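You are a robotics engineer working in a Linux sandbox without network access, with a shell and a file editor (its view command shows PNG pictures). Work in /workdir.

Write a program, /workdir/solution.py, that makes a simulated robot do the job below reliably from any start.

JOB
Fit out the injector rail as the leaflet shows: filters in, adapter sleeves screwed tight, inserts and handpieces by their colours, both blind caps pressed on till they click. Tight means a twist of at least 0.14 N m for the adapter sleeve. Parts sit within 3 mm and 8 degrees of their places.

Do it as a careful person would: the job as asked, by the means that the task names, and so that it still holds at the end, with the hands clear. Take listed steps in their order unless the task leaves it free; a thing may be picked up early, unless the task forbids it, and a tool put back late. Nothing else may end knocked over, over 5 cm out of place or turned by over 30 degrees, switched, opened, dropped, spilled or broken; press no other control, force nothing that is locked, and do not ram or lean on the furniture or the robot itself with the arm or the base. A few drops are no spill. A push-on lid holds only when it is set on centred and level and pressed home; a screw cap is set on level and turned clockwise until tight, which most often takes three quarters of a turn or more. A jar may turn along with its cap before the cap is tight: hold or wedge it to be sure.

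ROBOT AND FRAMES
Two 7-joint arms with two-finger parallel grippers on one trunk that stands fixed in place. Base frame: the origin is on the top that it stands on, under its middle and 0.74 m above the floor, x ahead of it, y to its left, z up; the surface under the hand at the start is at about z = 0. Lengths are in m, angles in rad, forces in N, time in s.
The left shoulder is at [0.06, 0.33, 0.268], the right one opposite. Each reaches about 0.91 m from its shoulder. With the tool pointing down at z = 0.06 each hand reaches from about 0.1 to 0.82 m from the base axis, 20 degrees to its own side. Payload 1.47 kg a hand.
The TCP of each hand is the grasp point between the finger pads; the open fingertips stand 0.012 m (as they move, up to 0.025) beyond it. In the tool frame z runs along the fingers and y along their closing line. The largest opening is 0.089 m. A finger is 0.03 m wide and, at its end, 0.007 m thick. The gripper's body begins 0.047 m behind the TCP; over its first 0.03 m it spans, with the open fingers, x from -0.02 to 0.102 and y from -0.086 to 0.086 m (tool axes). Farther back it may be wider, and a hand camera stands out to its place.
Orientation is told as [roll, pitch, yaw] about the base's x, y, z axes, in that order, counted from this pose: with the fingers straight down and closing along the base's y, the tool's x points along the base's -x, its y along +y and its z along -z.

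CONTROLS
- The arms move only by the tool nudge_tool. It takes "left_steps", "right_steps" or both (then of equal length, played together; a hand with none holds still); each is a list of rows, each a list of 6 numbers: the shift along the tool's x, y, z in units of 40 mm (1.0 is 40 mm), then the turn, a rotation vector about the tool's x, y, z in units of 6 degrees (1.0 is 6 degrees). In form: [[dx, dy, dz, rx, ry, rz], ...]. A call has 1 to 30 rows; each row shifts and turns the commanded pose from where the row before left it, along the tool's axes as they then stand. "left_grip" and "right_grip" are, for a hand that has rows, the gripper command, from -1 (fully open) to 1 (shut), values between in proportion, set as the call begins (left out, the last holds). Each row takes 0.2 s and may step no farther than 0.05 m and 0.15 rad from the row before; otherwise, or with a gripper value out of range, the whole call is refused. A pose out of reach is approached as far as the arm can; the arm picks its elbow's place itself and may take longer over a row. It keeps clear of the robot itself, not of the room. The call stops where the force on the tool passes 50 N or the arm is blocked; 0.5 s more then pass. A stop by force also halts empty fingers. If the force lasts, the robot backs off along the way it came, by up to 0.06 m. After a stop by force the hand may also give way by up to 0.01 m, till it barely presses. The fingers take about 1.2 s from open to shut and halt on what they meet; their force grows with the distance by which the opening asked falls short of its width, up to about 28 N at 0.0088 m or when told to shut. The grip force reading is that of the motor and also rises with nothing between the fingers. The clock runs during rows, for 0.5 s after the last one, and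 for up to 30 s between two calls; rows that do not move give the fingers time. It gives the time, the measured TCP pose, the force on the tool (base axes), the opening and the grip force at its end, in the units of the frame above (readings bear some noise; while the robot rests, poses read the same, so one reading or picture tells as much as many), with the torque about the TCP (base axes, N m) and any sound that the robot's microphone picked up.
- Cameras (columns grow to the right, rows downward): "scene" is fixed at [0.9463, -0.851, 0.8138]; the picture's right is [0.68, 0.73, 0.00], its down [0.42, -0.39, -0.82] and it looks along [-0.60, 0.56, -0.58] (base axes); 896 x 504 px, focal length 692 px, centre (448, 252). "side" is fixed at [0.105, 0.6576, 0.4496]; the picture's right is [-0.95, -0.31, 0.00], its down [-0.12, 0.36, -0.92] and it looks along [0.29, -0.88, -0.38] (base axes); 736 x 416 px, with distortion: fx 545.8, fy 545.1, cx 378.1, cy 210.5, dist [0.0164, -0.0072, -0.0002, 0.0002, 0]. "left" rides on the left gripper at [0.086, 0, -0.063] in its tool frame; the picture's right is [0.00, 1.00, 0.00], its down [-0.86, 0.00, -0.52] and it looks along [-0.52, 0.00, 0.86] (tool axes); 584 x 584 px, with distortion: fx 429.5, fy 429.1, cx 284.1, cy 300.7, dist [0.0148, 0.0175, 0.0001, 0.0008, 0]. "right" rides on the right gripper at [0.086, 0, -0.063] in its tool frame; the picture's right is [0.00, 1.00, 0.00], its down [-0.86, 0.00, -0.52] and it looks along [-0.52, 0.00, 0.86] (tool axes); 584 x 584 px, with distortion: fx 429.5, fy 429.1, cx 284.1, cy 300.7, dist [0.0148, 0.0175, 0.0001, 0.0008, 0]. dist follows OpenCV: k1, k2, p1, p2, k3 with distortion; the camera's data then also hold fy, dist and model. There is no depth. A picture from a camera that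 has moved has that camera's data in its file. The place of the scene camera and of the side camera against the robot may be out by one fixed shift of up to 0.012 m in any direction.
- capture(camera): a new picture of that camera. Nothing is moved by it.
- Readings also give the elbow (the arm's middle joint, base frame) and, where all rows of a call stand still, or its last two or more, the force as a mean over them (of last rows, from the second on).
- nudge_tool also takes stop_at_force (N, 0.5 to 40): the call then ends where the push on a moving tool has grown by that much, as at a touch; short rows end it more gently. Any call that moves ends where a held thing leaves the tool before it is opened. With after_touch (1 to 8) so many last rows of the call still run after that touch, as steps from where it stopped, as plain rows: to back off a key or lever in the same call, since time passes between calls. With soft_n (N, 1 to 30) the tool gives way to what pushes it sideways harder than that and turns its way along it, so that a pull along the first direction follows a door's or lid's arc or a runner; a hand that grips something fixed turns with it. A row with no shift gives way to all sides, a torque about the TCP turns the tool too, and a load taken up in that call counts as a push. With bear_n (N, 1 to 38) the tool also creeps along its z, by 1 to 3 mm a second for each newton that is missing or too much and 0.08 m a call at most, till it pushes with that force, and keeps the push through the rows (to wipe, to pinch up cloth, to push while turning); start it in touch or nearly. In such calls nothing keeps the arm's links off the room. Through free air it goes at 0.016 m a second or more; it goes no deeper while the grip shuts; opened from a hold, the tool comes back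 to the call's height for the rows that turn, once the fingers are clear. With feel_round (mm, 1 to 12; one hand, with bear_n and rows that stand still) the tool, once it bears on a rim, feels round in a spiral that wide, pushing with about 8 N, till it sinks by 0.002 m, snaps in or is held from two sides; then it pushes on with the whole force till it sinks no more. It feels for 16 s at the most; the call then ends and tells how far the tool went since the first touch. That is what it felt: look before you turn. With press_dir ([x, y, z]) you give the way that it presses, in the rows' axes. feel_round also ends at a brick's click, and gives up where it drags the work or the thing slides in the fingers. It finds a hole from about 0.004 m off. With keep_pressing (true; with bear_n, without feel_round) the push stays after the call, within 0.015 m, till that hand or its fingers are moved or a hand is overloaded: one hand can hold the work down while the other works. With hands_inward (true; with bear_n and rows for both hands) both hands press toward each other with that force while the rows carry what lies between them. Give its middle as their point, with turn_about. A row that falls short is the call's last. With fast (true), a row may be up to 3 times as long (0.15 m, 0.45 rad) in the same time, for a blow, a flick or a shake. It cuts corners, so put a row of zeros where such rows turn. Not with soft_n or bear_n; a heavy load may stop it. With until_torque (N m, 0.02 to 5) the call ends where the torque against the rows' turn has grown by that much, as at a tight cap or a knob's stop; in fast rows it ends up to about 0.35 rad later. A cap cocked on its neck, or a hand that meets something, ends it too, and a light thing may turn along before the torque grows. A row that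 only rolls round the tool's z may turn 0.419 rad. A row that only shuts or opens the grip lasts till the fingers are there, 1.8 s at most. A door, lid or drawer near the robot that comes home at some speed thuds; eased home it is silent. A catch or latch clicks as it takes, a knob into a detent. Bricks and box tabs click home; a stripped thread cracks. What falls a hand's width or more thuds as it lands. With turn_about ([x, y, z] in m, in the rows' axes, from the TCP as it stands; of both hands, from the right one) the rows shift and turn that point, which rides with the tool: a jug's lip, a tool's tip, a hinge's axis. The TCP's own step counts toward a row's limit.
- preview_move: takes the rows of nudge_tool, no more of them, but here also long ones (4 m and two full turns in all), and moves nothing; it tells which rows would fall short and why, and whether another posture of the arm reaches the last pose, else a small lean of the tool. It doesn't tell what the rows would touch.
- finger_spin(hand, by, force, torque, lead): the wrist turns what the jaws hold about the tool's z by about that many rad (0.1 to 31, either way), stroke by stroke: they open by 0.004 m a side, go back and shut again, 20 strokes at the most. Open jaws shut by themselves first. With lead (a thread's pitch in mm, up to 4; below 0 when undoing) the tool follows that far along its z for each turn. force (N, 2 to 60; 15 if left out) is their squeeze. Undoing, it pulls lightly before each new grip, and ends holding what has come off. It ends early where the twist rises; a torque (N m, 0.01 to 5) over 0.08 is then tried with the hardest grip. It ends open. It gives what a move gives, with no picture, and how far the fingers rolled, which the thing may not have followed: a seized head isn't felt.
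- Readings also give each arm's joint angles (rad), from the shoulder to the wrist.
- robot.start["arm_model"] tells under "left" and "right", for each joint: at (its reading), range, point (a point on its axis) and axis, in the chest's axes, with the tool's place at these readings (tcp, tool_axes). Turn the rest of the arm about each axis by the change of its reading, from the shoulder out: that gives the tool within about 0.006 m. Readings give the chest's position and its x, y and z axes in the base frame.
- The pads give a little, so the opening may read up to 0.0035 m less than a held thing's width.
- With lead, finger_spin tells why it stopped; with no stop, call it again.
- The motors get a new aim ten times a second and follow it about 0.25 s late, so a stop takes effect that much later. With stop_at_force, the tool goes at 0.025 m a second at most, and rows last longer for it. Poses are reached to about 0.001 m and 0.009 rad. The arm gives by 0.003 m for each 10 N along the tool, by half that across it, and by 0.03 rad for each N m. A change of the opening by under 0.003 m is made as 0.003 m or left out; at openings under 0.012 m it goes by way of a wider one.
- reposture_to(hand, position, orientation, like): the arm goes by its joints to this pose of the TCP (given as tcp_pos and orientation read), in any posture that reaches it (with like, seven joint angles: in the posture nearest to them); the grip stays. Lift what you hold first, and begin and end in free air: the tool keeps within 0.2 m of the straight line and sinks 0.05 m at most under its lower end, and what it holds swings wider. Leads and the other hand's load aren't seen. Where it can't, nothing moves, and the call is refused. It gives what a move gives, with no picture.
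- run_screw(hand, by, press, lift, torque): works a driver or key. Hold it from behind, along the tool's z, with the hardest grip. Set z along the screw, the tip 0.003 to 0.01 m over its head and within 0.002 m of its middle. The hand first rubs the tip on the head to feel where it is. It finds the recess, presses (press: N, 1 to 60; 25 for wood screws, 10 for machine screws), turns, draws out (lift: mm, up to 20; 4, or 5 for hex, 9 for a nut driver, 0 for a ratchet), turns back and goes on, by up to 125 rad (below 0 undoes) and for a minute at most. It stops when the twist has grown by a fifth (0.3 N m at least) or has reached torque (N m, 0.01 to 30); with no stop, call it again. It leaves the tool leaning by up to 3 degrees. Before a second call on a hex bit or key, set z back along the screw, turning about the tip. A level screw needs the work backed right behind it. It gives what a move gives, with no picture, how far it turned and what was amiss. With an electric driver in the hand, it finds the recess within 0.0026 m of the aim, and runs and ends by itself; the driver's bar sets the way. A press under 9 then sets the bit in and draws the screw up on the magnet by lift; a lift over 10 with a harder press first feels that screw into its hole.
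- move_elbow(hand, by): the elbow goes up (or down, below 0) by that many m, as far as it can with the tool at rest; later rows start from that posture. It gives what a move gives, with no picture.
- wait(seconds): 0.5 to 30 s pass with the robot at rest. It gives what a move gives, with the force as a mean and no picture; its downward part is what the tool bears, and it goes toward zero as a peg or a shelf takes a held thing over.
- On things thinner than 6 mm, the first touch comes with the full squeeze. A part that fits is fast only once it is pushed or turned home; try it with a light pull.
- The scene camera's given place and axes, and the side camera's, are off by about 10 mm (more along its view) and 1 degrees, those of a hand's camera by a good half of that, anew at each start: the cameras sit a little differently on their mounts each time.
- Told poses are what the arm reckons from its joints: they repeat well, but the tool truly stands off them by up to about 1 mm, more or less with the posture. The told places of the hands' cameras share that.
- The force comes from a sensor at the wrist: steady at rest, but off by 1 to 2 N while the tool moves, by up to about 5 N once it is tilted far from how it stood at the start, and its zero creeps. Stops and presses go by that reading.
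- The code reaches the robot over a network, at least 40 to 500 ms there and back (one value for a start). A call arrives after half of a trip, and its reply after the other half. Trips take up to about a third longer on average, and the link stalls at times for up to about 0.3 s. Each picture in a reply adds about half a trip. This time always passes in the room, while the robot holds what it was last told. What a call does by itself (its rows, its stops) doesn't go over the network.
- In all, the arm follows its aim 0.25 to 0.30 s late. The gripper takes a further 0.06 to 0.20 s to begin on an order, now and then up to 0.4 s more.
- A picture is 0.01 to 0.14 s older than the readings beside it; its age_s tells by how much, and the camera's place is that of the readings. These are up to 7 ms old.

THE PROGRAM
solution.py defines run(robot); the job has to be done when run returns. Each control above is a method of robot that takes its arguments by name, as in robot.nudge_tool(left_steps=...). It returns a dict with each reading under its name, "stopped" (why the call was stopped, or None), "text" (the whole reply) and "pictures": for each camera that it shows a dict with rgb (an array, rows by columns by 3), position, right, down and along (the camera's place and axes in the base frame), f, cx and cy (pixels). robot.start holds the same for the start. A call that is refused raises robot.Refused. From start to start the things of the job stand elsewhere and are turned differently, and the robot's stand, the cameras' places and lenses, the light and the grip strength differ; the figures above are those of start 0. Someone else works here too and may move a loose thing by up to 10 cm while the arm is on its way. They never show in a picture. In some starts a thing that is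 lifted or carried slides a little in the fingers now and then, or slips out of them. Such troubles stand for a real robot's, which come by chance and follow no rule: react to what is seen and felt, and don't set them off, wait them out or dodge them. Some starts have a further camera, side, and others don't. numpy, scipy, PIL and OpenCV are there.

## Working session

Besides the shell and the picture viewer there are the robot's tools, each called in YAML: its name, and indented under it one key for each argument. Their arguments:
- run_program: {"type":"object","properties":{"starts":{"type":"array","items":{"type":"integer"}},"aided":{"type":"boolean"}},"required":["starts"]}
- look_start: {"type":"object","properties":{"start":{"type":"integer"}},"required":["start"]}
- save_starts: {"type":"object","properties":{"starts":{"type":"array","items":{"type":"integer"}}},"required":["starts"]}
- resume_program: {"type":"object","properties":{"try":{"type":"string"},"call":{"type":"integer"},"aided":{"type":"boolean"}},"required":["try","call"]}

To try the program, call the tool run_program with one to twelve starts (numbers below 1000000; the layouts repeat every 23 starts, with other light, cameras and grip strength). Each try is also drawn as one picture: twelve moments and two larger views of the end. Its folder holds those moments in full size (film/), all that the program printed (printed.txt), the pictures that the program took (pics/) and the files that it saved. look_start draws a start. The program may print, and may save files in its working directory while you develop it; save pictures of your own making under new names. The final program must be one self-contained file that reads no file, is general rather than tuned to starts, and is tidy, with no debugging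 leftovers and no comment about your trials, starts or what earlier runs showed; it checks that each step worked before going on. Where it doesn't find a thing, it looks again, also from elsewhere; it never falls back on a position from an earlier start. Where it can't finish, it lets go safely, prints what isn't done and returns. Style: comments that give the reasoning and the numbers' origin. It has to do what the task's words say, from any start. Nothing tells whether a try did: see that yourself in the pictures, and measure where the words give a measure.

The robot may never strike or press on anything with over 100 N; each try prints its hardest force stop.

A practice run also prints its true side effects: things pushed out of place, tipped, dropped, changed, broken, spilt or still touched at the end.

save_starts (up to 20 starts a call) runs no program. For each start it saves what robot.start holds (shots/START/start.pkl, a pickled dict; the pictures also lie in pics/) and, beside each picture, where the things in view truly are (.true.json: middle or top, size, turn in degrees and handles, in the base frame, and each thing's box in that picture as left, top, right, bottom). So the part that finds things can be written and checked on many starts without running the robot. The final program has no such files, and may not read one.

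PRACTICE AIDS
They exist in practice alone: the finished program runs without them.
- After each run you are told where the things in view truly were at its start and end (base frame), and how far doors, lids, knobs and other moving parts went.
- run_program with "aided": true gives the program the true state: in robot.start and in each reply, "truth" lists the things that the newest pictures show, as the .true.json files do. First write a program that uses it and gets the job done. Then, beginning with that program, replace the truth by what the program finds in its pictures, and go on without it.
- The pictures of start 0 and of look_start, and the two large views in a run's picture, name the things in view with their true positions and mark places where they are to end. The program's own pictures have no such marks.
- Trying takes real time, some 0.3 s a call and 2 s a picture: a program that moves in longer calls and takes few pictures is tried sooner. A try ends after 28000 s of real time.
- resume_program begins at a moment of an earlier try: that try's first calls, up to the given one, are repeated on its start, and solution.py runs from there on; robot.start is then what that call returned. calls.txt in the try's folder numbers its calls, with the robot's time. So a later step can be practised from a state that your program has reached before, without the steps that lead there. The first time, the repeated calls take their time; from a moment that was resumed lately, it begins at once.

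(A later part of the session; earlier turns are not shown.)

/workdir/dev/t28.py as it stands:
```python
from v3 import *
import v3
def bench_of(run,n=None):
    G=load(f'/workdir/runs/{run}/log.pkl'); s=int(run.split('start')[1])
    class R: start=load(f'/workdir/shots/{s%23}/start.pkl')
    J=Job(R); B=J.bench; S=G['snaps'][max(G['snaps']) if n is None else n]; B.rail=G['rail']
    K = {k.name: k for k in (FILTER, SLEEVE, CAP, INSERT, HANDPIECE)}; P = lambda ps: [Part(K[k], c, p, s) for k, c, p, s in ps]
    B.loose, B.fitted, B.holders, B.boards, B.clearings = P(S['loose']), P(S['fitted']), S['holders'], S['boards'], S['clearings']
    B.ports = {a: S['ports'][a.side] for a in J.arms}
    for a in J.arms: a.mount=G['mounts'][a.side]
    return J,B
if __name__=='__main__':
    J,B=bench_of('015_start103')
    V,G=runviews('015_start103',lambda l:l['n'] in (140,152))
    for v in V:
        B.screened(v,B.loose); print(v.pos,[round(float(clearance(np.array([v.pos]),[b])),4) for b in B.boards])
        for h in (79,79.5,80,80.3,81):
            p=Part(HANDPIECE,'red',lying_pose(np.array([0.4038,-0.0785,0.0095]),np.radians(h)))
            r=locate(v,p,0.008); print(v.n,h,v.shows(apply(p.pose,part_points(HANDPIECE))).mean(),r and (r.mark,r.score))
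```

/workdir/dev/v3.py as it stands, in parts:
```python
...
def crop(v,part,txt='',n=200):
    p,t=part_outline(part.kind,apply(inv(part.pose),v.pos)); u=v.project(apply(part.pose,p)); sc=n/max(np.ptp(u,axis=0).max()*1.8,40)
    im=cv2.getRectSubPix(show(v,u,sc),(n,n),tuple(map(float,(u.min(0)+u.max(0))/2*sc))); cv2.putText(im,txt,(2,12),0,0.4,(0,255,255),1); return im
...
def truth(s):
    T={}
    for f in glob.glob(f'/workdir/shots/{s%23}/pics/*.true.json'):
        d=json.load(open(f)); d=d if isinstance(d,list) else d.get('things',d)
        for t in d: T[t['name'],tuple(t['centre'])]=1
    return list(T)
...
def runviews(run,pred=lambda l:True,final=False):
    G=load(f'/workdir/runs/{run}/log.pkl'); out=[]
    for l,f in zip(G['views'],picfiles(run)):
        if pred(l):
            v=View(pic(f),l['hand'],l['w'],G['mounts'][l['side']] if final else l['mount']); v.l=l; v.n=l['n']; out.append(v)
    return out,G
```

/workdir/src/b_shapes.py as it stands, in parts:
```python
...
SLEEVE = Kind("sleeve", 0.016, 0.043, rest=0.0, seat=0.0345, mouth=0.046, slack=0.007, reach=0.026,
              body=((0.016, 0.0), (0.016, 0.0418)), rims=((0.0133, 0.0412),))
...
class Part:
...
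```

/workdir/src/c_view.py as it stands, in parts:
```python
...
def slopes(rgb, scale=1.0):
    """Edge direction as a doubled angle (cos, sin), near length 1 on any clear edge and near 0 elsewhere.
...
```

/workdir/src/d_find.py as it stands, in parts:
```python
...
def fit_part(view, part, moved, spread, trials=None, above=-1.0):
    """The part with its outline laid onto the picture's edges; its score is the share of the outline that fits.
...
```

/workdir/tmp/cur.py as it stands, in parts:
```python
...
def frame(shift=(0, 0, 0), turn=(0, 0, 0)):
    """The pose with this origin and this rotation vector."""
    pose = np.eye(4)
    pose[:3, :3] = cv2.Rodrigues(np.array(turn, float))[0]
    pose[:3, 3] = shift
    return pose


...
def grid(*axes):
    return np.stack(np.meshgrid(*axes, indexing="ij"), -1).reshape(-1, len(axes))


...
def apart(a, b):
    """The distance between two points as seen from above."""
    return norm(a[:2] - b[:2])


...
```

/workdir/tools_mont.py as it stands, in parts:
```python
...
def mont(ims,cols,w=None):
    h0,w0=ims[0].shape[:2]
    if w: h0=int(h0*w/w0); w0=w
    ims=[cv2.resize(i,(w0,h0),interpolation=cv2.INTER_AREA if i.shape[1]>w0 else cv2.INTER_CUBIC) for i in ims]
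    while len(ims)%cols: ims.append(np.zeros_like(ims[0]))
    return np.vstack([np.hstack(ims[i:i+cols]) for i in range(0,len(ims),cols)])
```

View /workdir/tmp/m0.png

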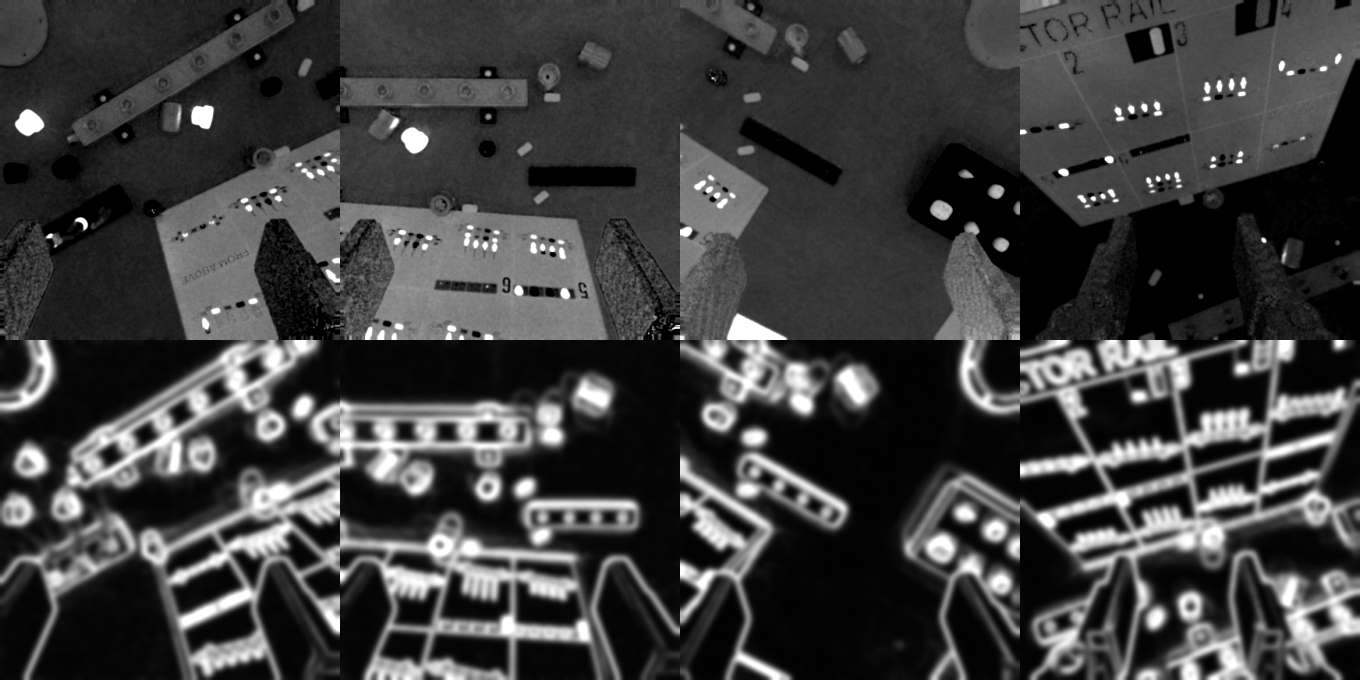

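```bash
cd /workdir/dev; cat > t33.py <<'E'
from t28 import *
import copy
def warm(view,k=6,sig=1.0):
    v=copy.copy(view); d=cv2.GaussianBlur(view.rgb[...,0]-view.rgb[...,2],(0,0),sig)
    g=np.maximum(cv2.GaussianBlur(view.rgb.mean(2),(0,0),sig),0.5)
    v.rgb=np.repeat(np.clip(k*d/g,-1,1)[...,None],3,2)+0.5
    v.slopes={b:cv2.GaussianBlur(slopes(cv2.GaussianBlur(v.rgb,(0,0),0.8)),(0,0),b) for b in (0.5,1.5,3)}
    return v
if __name__=='__main__':
  ims=[]
  for r in ['012_start%d'%s for s in (101,102,103,104,105,106,107,114)]+['016_start102','016_start114']:
    s=int(r.split('start')[1]); T=[np.array(c) for n,c in truth(s) if 'sleeve' in n]
    V,G=runviews(r,lambda l:0.08<l['hand'][2,3]<0.11 and abs(l['w']-0.046)<0.002 and l['n']<300 and min(apart(l['hand'][:3,3],t) for t in T)<0.02)
    out=[]
    for v in V:
        t=min(T,key=lambda t:apart(v.hand[:3,3],t))*[1,1,0]; p=Part(SLEEVE,'',frame(t+[0.002,-0.002,0])); span=np.arange(-0.008,0.0081,0.001)
        a,b=[fit_part(u,p,lambda x:frame([*x,0])@p.pose,[0.01,0.01],grid(span,span)) for u in (v,warm(v))]
        out.append(f'{a.score:.2f}/{apart(a.pos,t)*1e3:.1f} {b.score:.2f}/{apart(b.pos,t)*1e3:.1f}')
    print(r,' | '.join(out)); ims.append(crop(warm(v),b,r,250))
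  cv2.imwrite('/workdir/tmp/m0.png',mont(ims,5,230))
E
python3 t33.py
```

```text
012_start101 0.70/0.1 0.28/0.5 | 0.57/0.9 0.31/0.7 | 0.48/0.3 0.28/0.4 | 0.00/2.8 0.00/2.8
012_start102 0.59/0.6 0.38/0.8 | 0.64/0.4 0.35/1.1 | 0.64/0.6 0.30/0.8 | 0.66/1.2 0.26/1.1
012_start103 0.59/0.3 0.38/0.8 | 0.61/0.7 0.26/1.4 | 0.49/0.4 0.30/0.3 | 0.56/0.7 0.27/1.5
012_start104 0.63/1.1 0.29/1.1 | 0.58/0.8 0.41/0.4 | 0.42/1.1 0.40/0.2 | 0.37/0.9 0.39/1.5 | 0.36/1.3 0.33/0.5 | 0.68/0.4 0.35/0.4
012_start105 0.63/0.9 0.24/2.0 | 0.57/0.5 0.32/0.8 | 0.59/0.8 0.40/0.8 | 0.51/1.1 0.26/0.8
012_start106 0.65/1.1 0.24/1.8 | 0.65/1.4 0.30/2.5 | 0.54/1.2 0.37/0.9 | 0.65/1.6 0.32/1.2
012_start107 0.67/0.7 0.38/0.4 | 0.66/0.7 0.35/0.9 | 0.65/0.7 0.44/0.9 | 0.74/0.2 0.38/0.3
012_start114 0.75/0.5 0.41/0.5 | 0.75/0.9 0.35/1.0 | 0.78/0.7 0.35/1.0 | 0.59/1.5 0.42/1.7
016_start102 0.64/0.7 0.26/1.5 | 0.55/0.7 0.31/0.7 | 0.61/1.2 0.32/1.1 | 0.64/1.0 0.23/2.3
016_start114 0.57/0.6 0.42/0.6 | 0.64/0.5 0.36/0.4 | 0.59/0.6 0.31/1.0 | 0.67/0.6 0.34/0.6 | 0.69/1.5 0.30/0.7
```

View /workdir/tmp/m0.png

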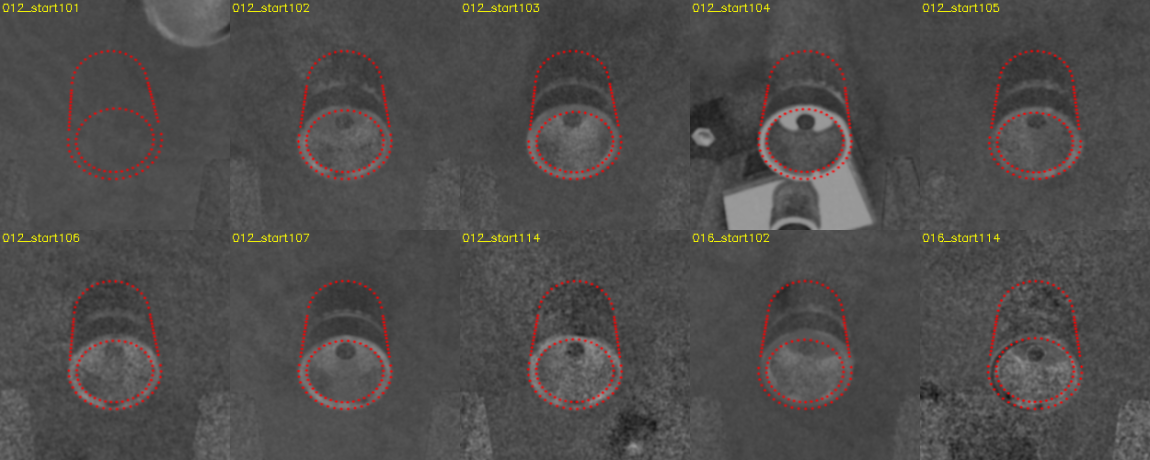

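```bash
cd /workdir && cat build.sh && wc -l src/*.py && cat src/a_head.py src/b_shapes.py src/c_view.py
```

```text
#!/bin/bash
cd /workdir; cat src/[a-y]_*.py > solution.py; [ "$1" = final ] || cat dev/tail.py >> solution.py; python3 -c "import ast;ast.parse(open('solution.py').read())"; wc -l solution.py
  100 src/a_head.py
  128 src/b_shapes.py
  148 src/c_view.py
  181 src/d_find.py
  144 src/e_calibrate.py
  206 src/f_arm.py
  111 src/g_bench.py
  206 src/h_plan.py
  377 src/i_job.py
 1601 total
"""Fits out the injector rail as its leaflet shows.

Everything is found with the two hand cameras. Each camera is first calibrated against its own
fingers, then the bench is surveyed from above, and the parts go on in the leaflet's order: filters,
sleeves, blind caps, inserts, handpieces. Each part is looked at again just before it is taken,
measured in the fingers, lowered by touch, and checked afterwards.

Lengths are in m, angles in rad, forces in N. A pose is a 4 x 4 matrix. A part's own frame has its
origin in the middle of its underside and z up along its axis.
"""
from dataclasses import dataclass
from functools import lru_cache
from itertools import combinations, islice, product

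import cv2
import numpy as np
from numpy.linalg import inv, norm
from scipy import ndimage
from scipy.optimize import least_squares
from scipy.spatial import ConvexHull
from scipy.spatial.transform import Rotation

UP = np.array([0.0, 0.0, 1.0])


def frame(shift=(0, 0, 0), turn=(0, 0, 0)):
    """The pose with this origin and this rotation vector."""
    pose = np.eye(4)
    pose[:3, :3] = cv2.Rodrigues(np.array(turn, float))[0]
    pose[:3, 3] = shift
    return pose


def apply(pose, points):
    return np.asarray(points) @ pose[:3, :3].T + pose[:3, 3]


def circle(radius, z=0.0, count=40):
    angle = np.arange(count) * 2 * np.pi / count
    return np.c_[radius * np.cos(angle), radius * np.sin(angle), np.full(count, z)]


def grid(*axes):
    return np.stack(np.meshgrid(*axes, indexing="ij"), -1).reshape(-1, len(axes))


def raised(pose, height):
    return frame([0, 0, height]) @ pose


def apart(a, b):
    """The distance between two points as seen from above."""
    return norm(a[:2] - b[:2])


def turn_between(a, b):
    return Rotation.from_matrix(a[:3, :3].T @ b[:3, :3]).as_rotvec()


def block(pose, half_x, half_y, low, high, rounding=0.0):
    """A box about the pose's z axis, grown sideways by rounding (a cylinder if it is only that)."""
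    return inv(pose @ frame([0, 0, (low + high) / 2])), np.array([half_x, half_y, (high - low) / 2]), rounding


def clearance(points, blocks, enough=0.06):
    """For each set of points (the last axis but one), its least distance from the blocks; 0 or less inside.

    Heights are known better than places, so a gap above a block counts double.
    """
    least, flat = np.full(points.shape[:-2], enough), points.reshape(-1, 3)
    corners = grid(*np.c_[flat.min(0), flat.max(0)])
    for into, half, rounding in blocks:
        bounds = apply(into, corners)
        if (np.maximum(bounds.min(0), -bounds.max(0)) < half + rounding + enough).all():
            out = np.maximum(abs(apply(into, points)) - half, 0)
            side = np.hypot(out[..., 0], out[..., 1]) - rounding
            distance = np.where(out[..., 2] > 0, np.hypot(np.maximum(side, 0), 2 * out[..., 2]), side)
            least = np.minimum(least, distance.min(-1))
    return least


class Setback(Exception):
    """A step did not go as planned; the part is tried again from a fresh look, and in another way."""


class Upset(Setback):
    """Something has moved or slipped; the way it was tried was not to blame."""


class Loss(Upset):
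    """The part has left the fingers."""


# The hand camera in the tool frame, as the robot's description gives it (tilted by 31.16 degrees).
CAMERA = frame([0.086, 0, -0.063], [0, -np.radians(31.16), 0]) @ frame(turn=[0, 0, np.pi / 2])


def tip_depth(width):
    """How far the fingertips stand beyond the TCP: 0.012 when open, on links 0.055 long."""
    return np.sqrt(0.055 ** 2 - (width / 2 - 0.009) ** 2) - 0.030


# ---------------------------------------------------------------------------------------------
# What the things look like. All sizes were measured in close, calibrated hand-camera pictures.
# ---------------------------------------------------------------------------------------------

@dataclass(frozen=True)
class Kind:
    name: str
    radius: float
    height: float
    rest: float         # height of its underside where it waits (on the bench or in its holder)
    seat: float         # height of its underside once it is fitted
    mouth: float        # height of the rim that it goes into or onto
    slack: float        # first touch no higher than this above the seat: it is in, not on that rim
    reach: float        # how far above its underside the fingertips end when they take it
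    body: tuple         # (radius, z) of the circles that make its silhouette
    rims: tuple = ()    # circles that show on its upper end
    belts: tuple = ()   # circles round its side, of which only the near half shows
    sunk: float = 0.0   # how deep it stands in its holder
    hold: float = 0.0   # the opening to ask for: 0 is a full squeeze; rubber is held 4 mm under its width

    @property
    def opening(self):
        """Leaves 7 mm of air on either side."""
        return 2 * self.radius + 0.014


FILTER = Kind("filter", 0.006, 0.024, rest=0.004, seat=0.034, mouth=0.046, slack=0.004, reach=0.0155, sunk=0.008,
              body=((0.005, 0.0), (0.006, 0.0015), (0.006, 0.0225), (0.005, 0.024)), rims=((0.005, 0.024),))
SLEEVE = Kind("sleeve", 0.016, 0.043, rest=0.0, seat=0.0345, mouth=0.046, slack=0.007, reach=0.026,
              body=((0.016, 0.0), (0.016, 0.0418)), rims=((0.0133, 0.0412),))
CAP = Kind("cap", 0.014, 0.019, rest=0.0, seat=0.034, mouth=0.046, slack=0.009, reach=0.006, hold=0.024,
           body=((0.014, 0.0005), (0.014, 0.0184)))
INSERT = Kind("insert", 0.016, 0.026, rest=0.0, seat=0.063, mouth=0.0775, slack=0.006, reach=0.0165, hold=0.028,
              body=((0.0123, 0.0017), (0.0159, 0.0157), (0.0159, 0.0259)), rims=((0.01, 0.0246),))
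HANDPIECE = Kind("handpiece", 0.0095, 0.119, rest=0.006, seat=0.066, mouth=0.089, slack=0.005, reach=0.052, sunk=0.024,
                 body=(), belts=((0.0095, 0.0014), (0.0098, 0.0308), (0.0098, 0.0427)))

BAND = 0.0368   # the middle of a handpiece's coloured band, above its underside
HUES = {"red": 0, "yellow": 47, "green": 138, "blue": 218}   # degrees, with the bench taken as grey
PORTS = np.array([[0, 0.06 * (2.5 - k), 0.0455] for k in range(6)])   # their rims, in the rail's frame


@dataclass(eq=False)
class Part:
    kind: Kind
    colour: str     # a key of HUES, or "" for filters, sleeves and caps
    pose: np.ndarray
    score: float = 0.0

    @property
    def pos(self):
        return self.pose[:3, 3]

    @property
    def lying(self):
        return self.pose[2, 2] < 0.5

    @property
    def heading(self):
        """As seen from above: where its own x points, or its head if it is lying."""
        x, y, _ = self.pose[:3, 2 if self.lying else 0]
        return np.arctan2(y, x)

    @property
    def mark(self):
        """The point by which it is found: the middle of its top, or of a handpiece's band."""
        return apply(self.pose, UP * (BAND if self.kind is HANDPIECE else self.kind.height))

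    def at(self, pose):
        return Part(self.kind, self.colour, pose)

    def __str__(self):
        return f"{self.colour} {self.kind.name}".strip()


def lying_pose(mark, heading, tilt=0.0):
    """A handpiece on its side, with its band at the mark and its head towards heading and raised by tilt."""
    return frame(mark, UP * heading) @ frame(turn=[0, np.pi / 2 - tilt, 0]) @ frame(-UP * BAND)


def strokes(lines, step):
    """Points and tangents along straight edges; the ends are left out, as corners are rounded."""
    points, tangents = [], []
    for a, b in np.array(lines, float):
        count = max(2, int(norm(b - a) / step))
        points.append(a + (b - a) * np.linspace(0.15, 0.85, count)[:, None])
        tangents.append(np.tile((b - a) / norm(b - a), (count, 1)))
    return np.vstack(points), np.vstack(tangents)


def finger_outline(width):
    """The fingers' edges that the hand camera sees against the bench, in the tool frame."""
    y, z = width / 2, tip_depth(width) - 0.0025
    lines = [[(0.016, y + 0.002, z), (0.016, y + 0.0069, z)],
             [(0.016, y + 0.0069, z), (0.016, y + 0.0069, z - 0.014)],
             [(0.0145, y, z + 0.0012), (-0.0145, y, z + 0.0012)],
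             [(-0.0145, y, z + 0.0012), (-0.0145, y, z - 0.03)]]
    if width < 0.05:   # only then does the block on a finger's back stand out from behind it
        lines += [[(0.0082, y + 0.0095, z - 0.0092), (0.0082, y + 0.0138, z - 0.0092)],
                  [(0.0082, y + 0.0138, z - 0.0092), (0.0082, y + 0.0138, z - 0.027)]]
    return strokes(np.concatenate([lines, np.multiply(lines, [1, -1, 1])]), 0.0015)


def part_outline(kind, eye):
    """Points and tangents of the edges that a camera at eye sees of a part; all in the part's frame."""
    along = np.cross(UP, circle(1.0))
    off_axis = norm(eye[:2])

    def sides(circles):
        """The two lines where the sight grazes each straight stretch between these circles."""
        return [strokes([[(r * np.cos(a), r * np.sin(a), z) for z in (low, high)]], 0.003)
                for (r, low), (upper_r, high) in zip(circles, circles[1:]) if abs(r - upper_r) < 0.0005 and off_axis > r
                for a in np.arctan2(eye[1], eye[0]) + np.arccos(r / off_axis) * np.array([-1, 1])]

    near = circle(1.0) @ eye > 0.25 * off_axis
    pieces = [(circle(r, z), along) for r, z in kind.rims if eye[2] > z + 0.3 * off_axis]
    pieces += [(circle(r, z)[near], along[near]) for r, z in kind.belts] + sides(kind.belts)
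    if kind.body:
        points, tangents = map(np.vstack, zip(*[(circle(r, z), along) for r, z in kind.body], *sides(kind.body)))
        # The silhouette is what lies on the convex hull as seen from the eye.
        seen = (points - eye) @ np.linalg.svd([eye])[2].T
        flat = seen[:, 1:] / seen[:, :1]
        faces = ConvexHull(flat).equations
        outer = (flat @ faces[:, :2].T + faces[:, 2]).max(1) > -1e-4
        pieces.append((points[outer], tangents[outer]))
    return tuple(map(np.vstack, zip(*pieces)))


# ---------------------------------------------------------------------------------------------
# Pictures
# ---------------------------------------------------------------------------------------------

def slopes(rgb, scale=1.0):
    """Edge direction as a doubled angle (cos, sin), near length 1 on any clear edge and near 0 elsewhere.

    Steel is brighter or darker than its background by turns, so only the direction is of use.
    Slopes under 0.03 of the bench's brightness per pixel are mostly grain.
    """
    dx, dy = cv2.Sobel(rgb, -1, 1, 0) * (scale / 8), cv2.Sobel(rgb, -1, 0, 1) * (scale / 8)
    xx, yy, xy = (dx * dx).mean(2), (dy * dy).mean(2), (dx * dy).mean(2)
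    return np.dstack([xx - yy, 2 * xy]) / (xx + yy + 0.03 ** 2)[..., None]


class View:
    """A hand camera's picture, freed of distortion and colour cast, with the hand's pose and opening."""

    def __init__(self, picture, hand, width, mount):
        self.hand, self.width = hand, width
        self.screens = []   # blocks of known things, which hide what lies behind them
        self.lens = np.array([[picture["f"], 0, picture["cx"]],
                              [0, picture.get("fy", picture["f"]), picture["cy"]], [0, 0, 1]], float)
        self.size = np.array(picture["rgb"].shape[1::-1])
        maps = cv2.initUndistortRectifyMap(self.lens, np.array(picture.get("dist", np.zeros(5)), float), None,
                                           self.lens, tuple(self.size.tolist()), cv2.CV_32FC1)
        rgb = cv2.remap(picture["rgb"].astype(np.float32), *maps, cv2.INTER_CUBIC, borderMode=cv2.BORDER_REPLICATE)
        # Above the fingers the picture is mostly grey bench, which sets the white and the unit of brightness.
        rgb = np.maximum(rgb, 1)
        self.rgb = rgb / np.median(rgb[:self.size[1] * 2 // 3].reshape(-1, 3), axis=0)
        smooth = cv2.GaussianBlur(self.rgb, (0, 0), 0.8)
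        self.grey = smooth.mean(2)
        self.slopes = {blur: cv2.GaussianBlur(slopes(smooth), (0, 0), blur) for blur in (0.5, 1.5, 3)}
        hue, saturation, value = cv2.split(cv2.cvtColor(smooth, cv2.COLOR_RGB2HSV))
        self.vivid = (saturation > 0.38) & (saturation * value > 0.12)
        self.colours = {name: self.vivid & (abs((hue - h + 180) % 360 - 180) < 22) for name, h in HUES.items()}
        self.set_mount(mount)

    def set_mount(self, mount):
        """Takes the camera's pose in the tool frame, and marks the pixels that the fingers leave clear."""
        self.pose = self.hand @ mount
        self.pos = self.pose[:3, 3]
        self.from_base, self.from_tool = inv(self.pose), inv(mount)
        y, z = self.width / 2, tip_depth(self.width)
        plate = grid([-0.016, 0.016], [y, y + 0.007], [z - 0.0015, -0.04])
        block = grid([-0.012, 0.011], [y, y + 0.016], [z - 0.011, -0.045])
        link = np.vstack([grid([-0.012, 0.016], [y, y + 0.022], [z - 0.035]), grid([0.016], [y, y + 0.055], [-0.045])])
        clear = np.ones(self.size[::-1], np.uint8)
        for corners in (plate, block, link):
            for side in (-1, 1):
                pixels = self.pixels(apply(self.from_tool, corners * [1, side, 1]))
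                cv2.fillConvexPoly(clear, cv2.convexHull(pixels.astype(np.int32)), 0)
        self.clear = cv2.erode(clear, np.ones((5, 5)), borderValue=0) > 0

    def pixels(self, in_camera):
        scaled = in_camera @ self.lens.T
        return scaled[..., :2] / np.maximum(scaled[..., 2:], 1e-3)

    def project(self, points):
        return self.pixels(apply(self.from_base, points))

    def rays(self, pixels):
        rays = np.c_[pixels, np.ones(len(pixels))] @ inv(self.lens).T @ self.pose[:3, :3].T
        return rays / norm(rays, axis=1, keepdims=True)

    def on_level(self, pixel, z):
        ray = self.rays([pixel])[0]
        return self.pos + ray * (z - self.pos[2]) / min(ray[2], -0.05)

    def sample(self, image, pixels):
        index = np.clip(np.rint(pixels), 0, self.size - 1).astype(int)
        return image[index[..., 1], index[..., 0]]

    def frames(self, points):
        """For each point, whether it lies in the picture and clear of the fingers."""
        return self.sample(self.clear, self.project(points))

    def shows(self, points):
        """For each point, whether it is in clear sight."""
        return self.frames(points) & (clearance(np.linspace(points, self.pos, 50, axis=1), self.screens) > 0)

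    def at(self, image, points):
        """The image's values at those of the points that are in clear sight."""
        return self.sample(image, self.project(points))[self.shows(points)]

    def trace(self, to_camera, points, tangents):
        """Pixels and pixel normals of an outline."""
        pixels = self.pixels(apply(to_camera, points))
        along = self.pixels(apply(to_camera, points + 1e-4 * tangents)) - pixels
        along /= norm(along, axis=1, keepdims=True) + 1e-12
        return pixels, np.c_[-along[:, 1], along[:, 0]]

    def support(self, pixels, normals, blur):
        """How well the picture's edges run across these normals at these pixels, from -1 to 1."""
        doubled = np.c_[normals[:, 0] ** 2 - normals[:, 1] ** 2, 2 * normals[:, 0] * normals[:, 1]]
        return (self.sample(self.slopes[blur], pixels) * doubled).sum(-1)

    def edges(self, pixels, normals, reach):
        """The best edge within reach pixels across an outline: where it is, and whether it is clear."""
        steps = np.arange(-reach - 2, reach + 2.01, 0.5)
        across = pixels[:, None] + steps[:, None] * normals[:, None]
        along = (normals[:, ::-1] * [1, -1])[:, None]
        profile = np.mean([cv2.remap(self.rgb, (across + k * along).astype(np.float32), None, cv2.INTER_LINEAR,
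                                     borderMode=cv2.BORDER_REPLICATE) for k in (-1.5, 0, 1.5)], axis=0)
        slope = np.sqrt((ndimage.gaussian_filter1d(2 * profile, 1.4, axis=1, order=1) ** 2).mean(2))
        before, here, after = slope[:, 3:-5], slope[:, 4:-4], slope[:, 5:-3]
        peaks = here * (here >= before) * (here >= after)
        best = np.arange(len(pixels)), np.argmax(peaks * np.exp(-0.5 * (steps[4:-4] / reach) ** 2), axis=1)
        vertex = 0.5 * (before - after)[best] / ((before - 2 * here + after)[best] - 1e-9)
        offset = steps[4:-4][best[1]] + 0.5 * np.clip(vertex, -1, 1)
        inside = ((pixels > 4) & (pixels < self.size - 5)).all(1)
        return pixels + offset[:, None] * normals, inside & (peaks[best] > 0.025)

    def rings(self, z, inner, outer, least, centre=None, span=0.36):
        """Level rings at height z with edges between two radii, as (strength, middle), strongest first."""
        pixel = (self.pos[2] - z) / self.lens[0, 0]
        cell = max(0.0004, 0.75 * pixel)
        centre = self.on_level(self.size / 2, z) if centre is None else centre
        corner, count = centre[:2] - span, int(2 * span / cell) + 1
        to_picture = self.lens @ self.from_base[:3] @ [[cell, 0, corner[0]], [0, cell, corner[1]], [0, 0, z], [0, 0, 1]]
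        plan = cv2.warpPerspective(self.rgb, to_picture, (count, count), borderMode=cv2.BORDER_REPLICATE,
                                   flags=cv2.INTER_LINEAR | cv2.WARP_INVERSE_MAP)
        cos, sin = cv2.split(slopes(cv2.GaussianBlur(plan, (0, 0), 0.5 * pixel / cell), pixel / cell))
        half = int(outer / cell) + 2
        y, x = np.mgrid[-half:half + 1, -half:half + 1]
        r, doubled = np.hypot(x, y), 2 * np.arctan2(y, x)
        weight = np.clip(r - inner / cell + 0.5, 0, 1) * np.clip(outer / cell - r + 0.5, 0, 1)
        weight /= weight.sum()
        match = cv2.filter2D(cos, -1, weight * np.cos(doubled)) + cv2.filter2D(sin, -1, weight * np.sin(doubled))
        found = []
        for i, j in np.argwhere(((match >= cv2.dilate(match, np.ones((half, half)))) & (match > least))[3:-3, 3:-3]):
            patch = match[i:i + 7, j:j + 7]
            row, column = ndimage.center_of_mass(np.maximum(patch - 0.85 * patch[3, 3], 0))
            middle = np.r_[corner + cell * np.array([j + column, i + row]), z]
            if self.frames(middle + circle(outer)).mean() > 0.8:
                found.append((float(patch[3, 3]), middle))
        return sorted(found, key=lambda ring: -ring[0])

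    def blobs(self, mask, z, smallest, largest):
        """Middles, taken at height z, of the mask's patches whose area lies between two sizes (m^2)."""
        _, _, stats, middles = cv2.connectedComponentsWithStats((mask & self.clear).astype(np.uint8))
        for area, middle in zip(stats[1:, cv2.CC_STAT_AREA], middles[1:]):
            point = self.on_level(middle, z)
            depth = apply(self.from_base, point)[2]
            if smallest < area * (depth / self.lens[0, 0]) ** 2 < largest and norm(point - self.pos) < 0.65:
                yield point
```

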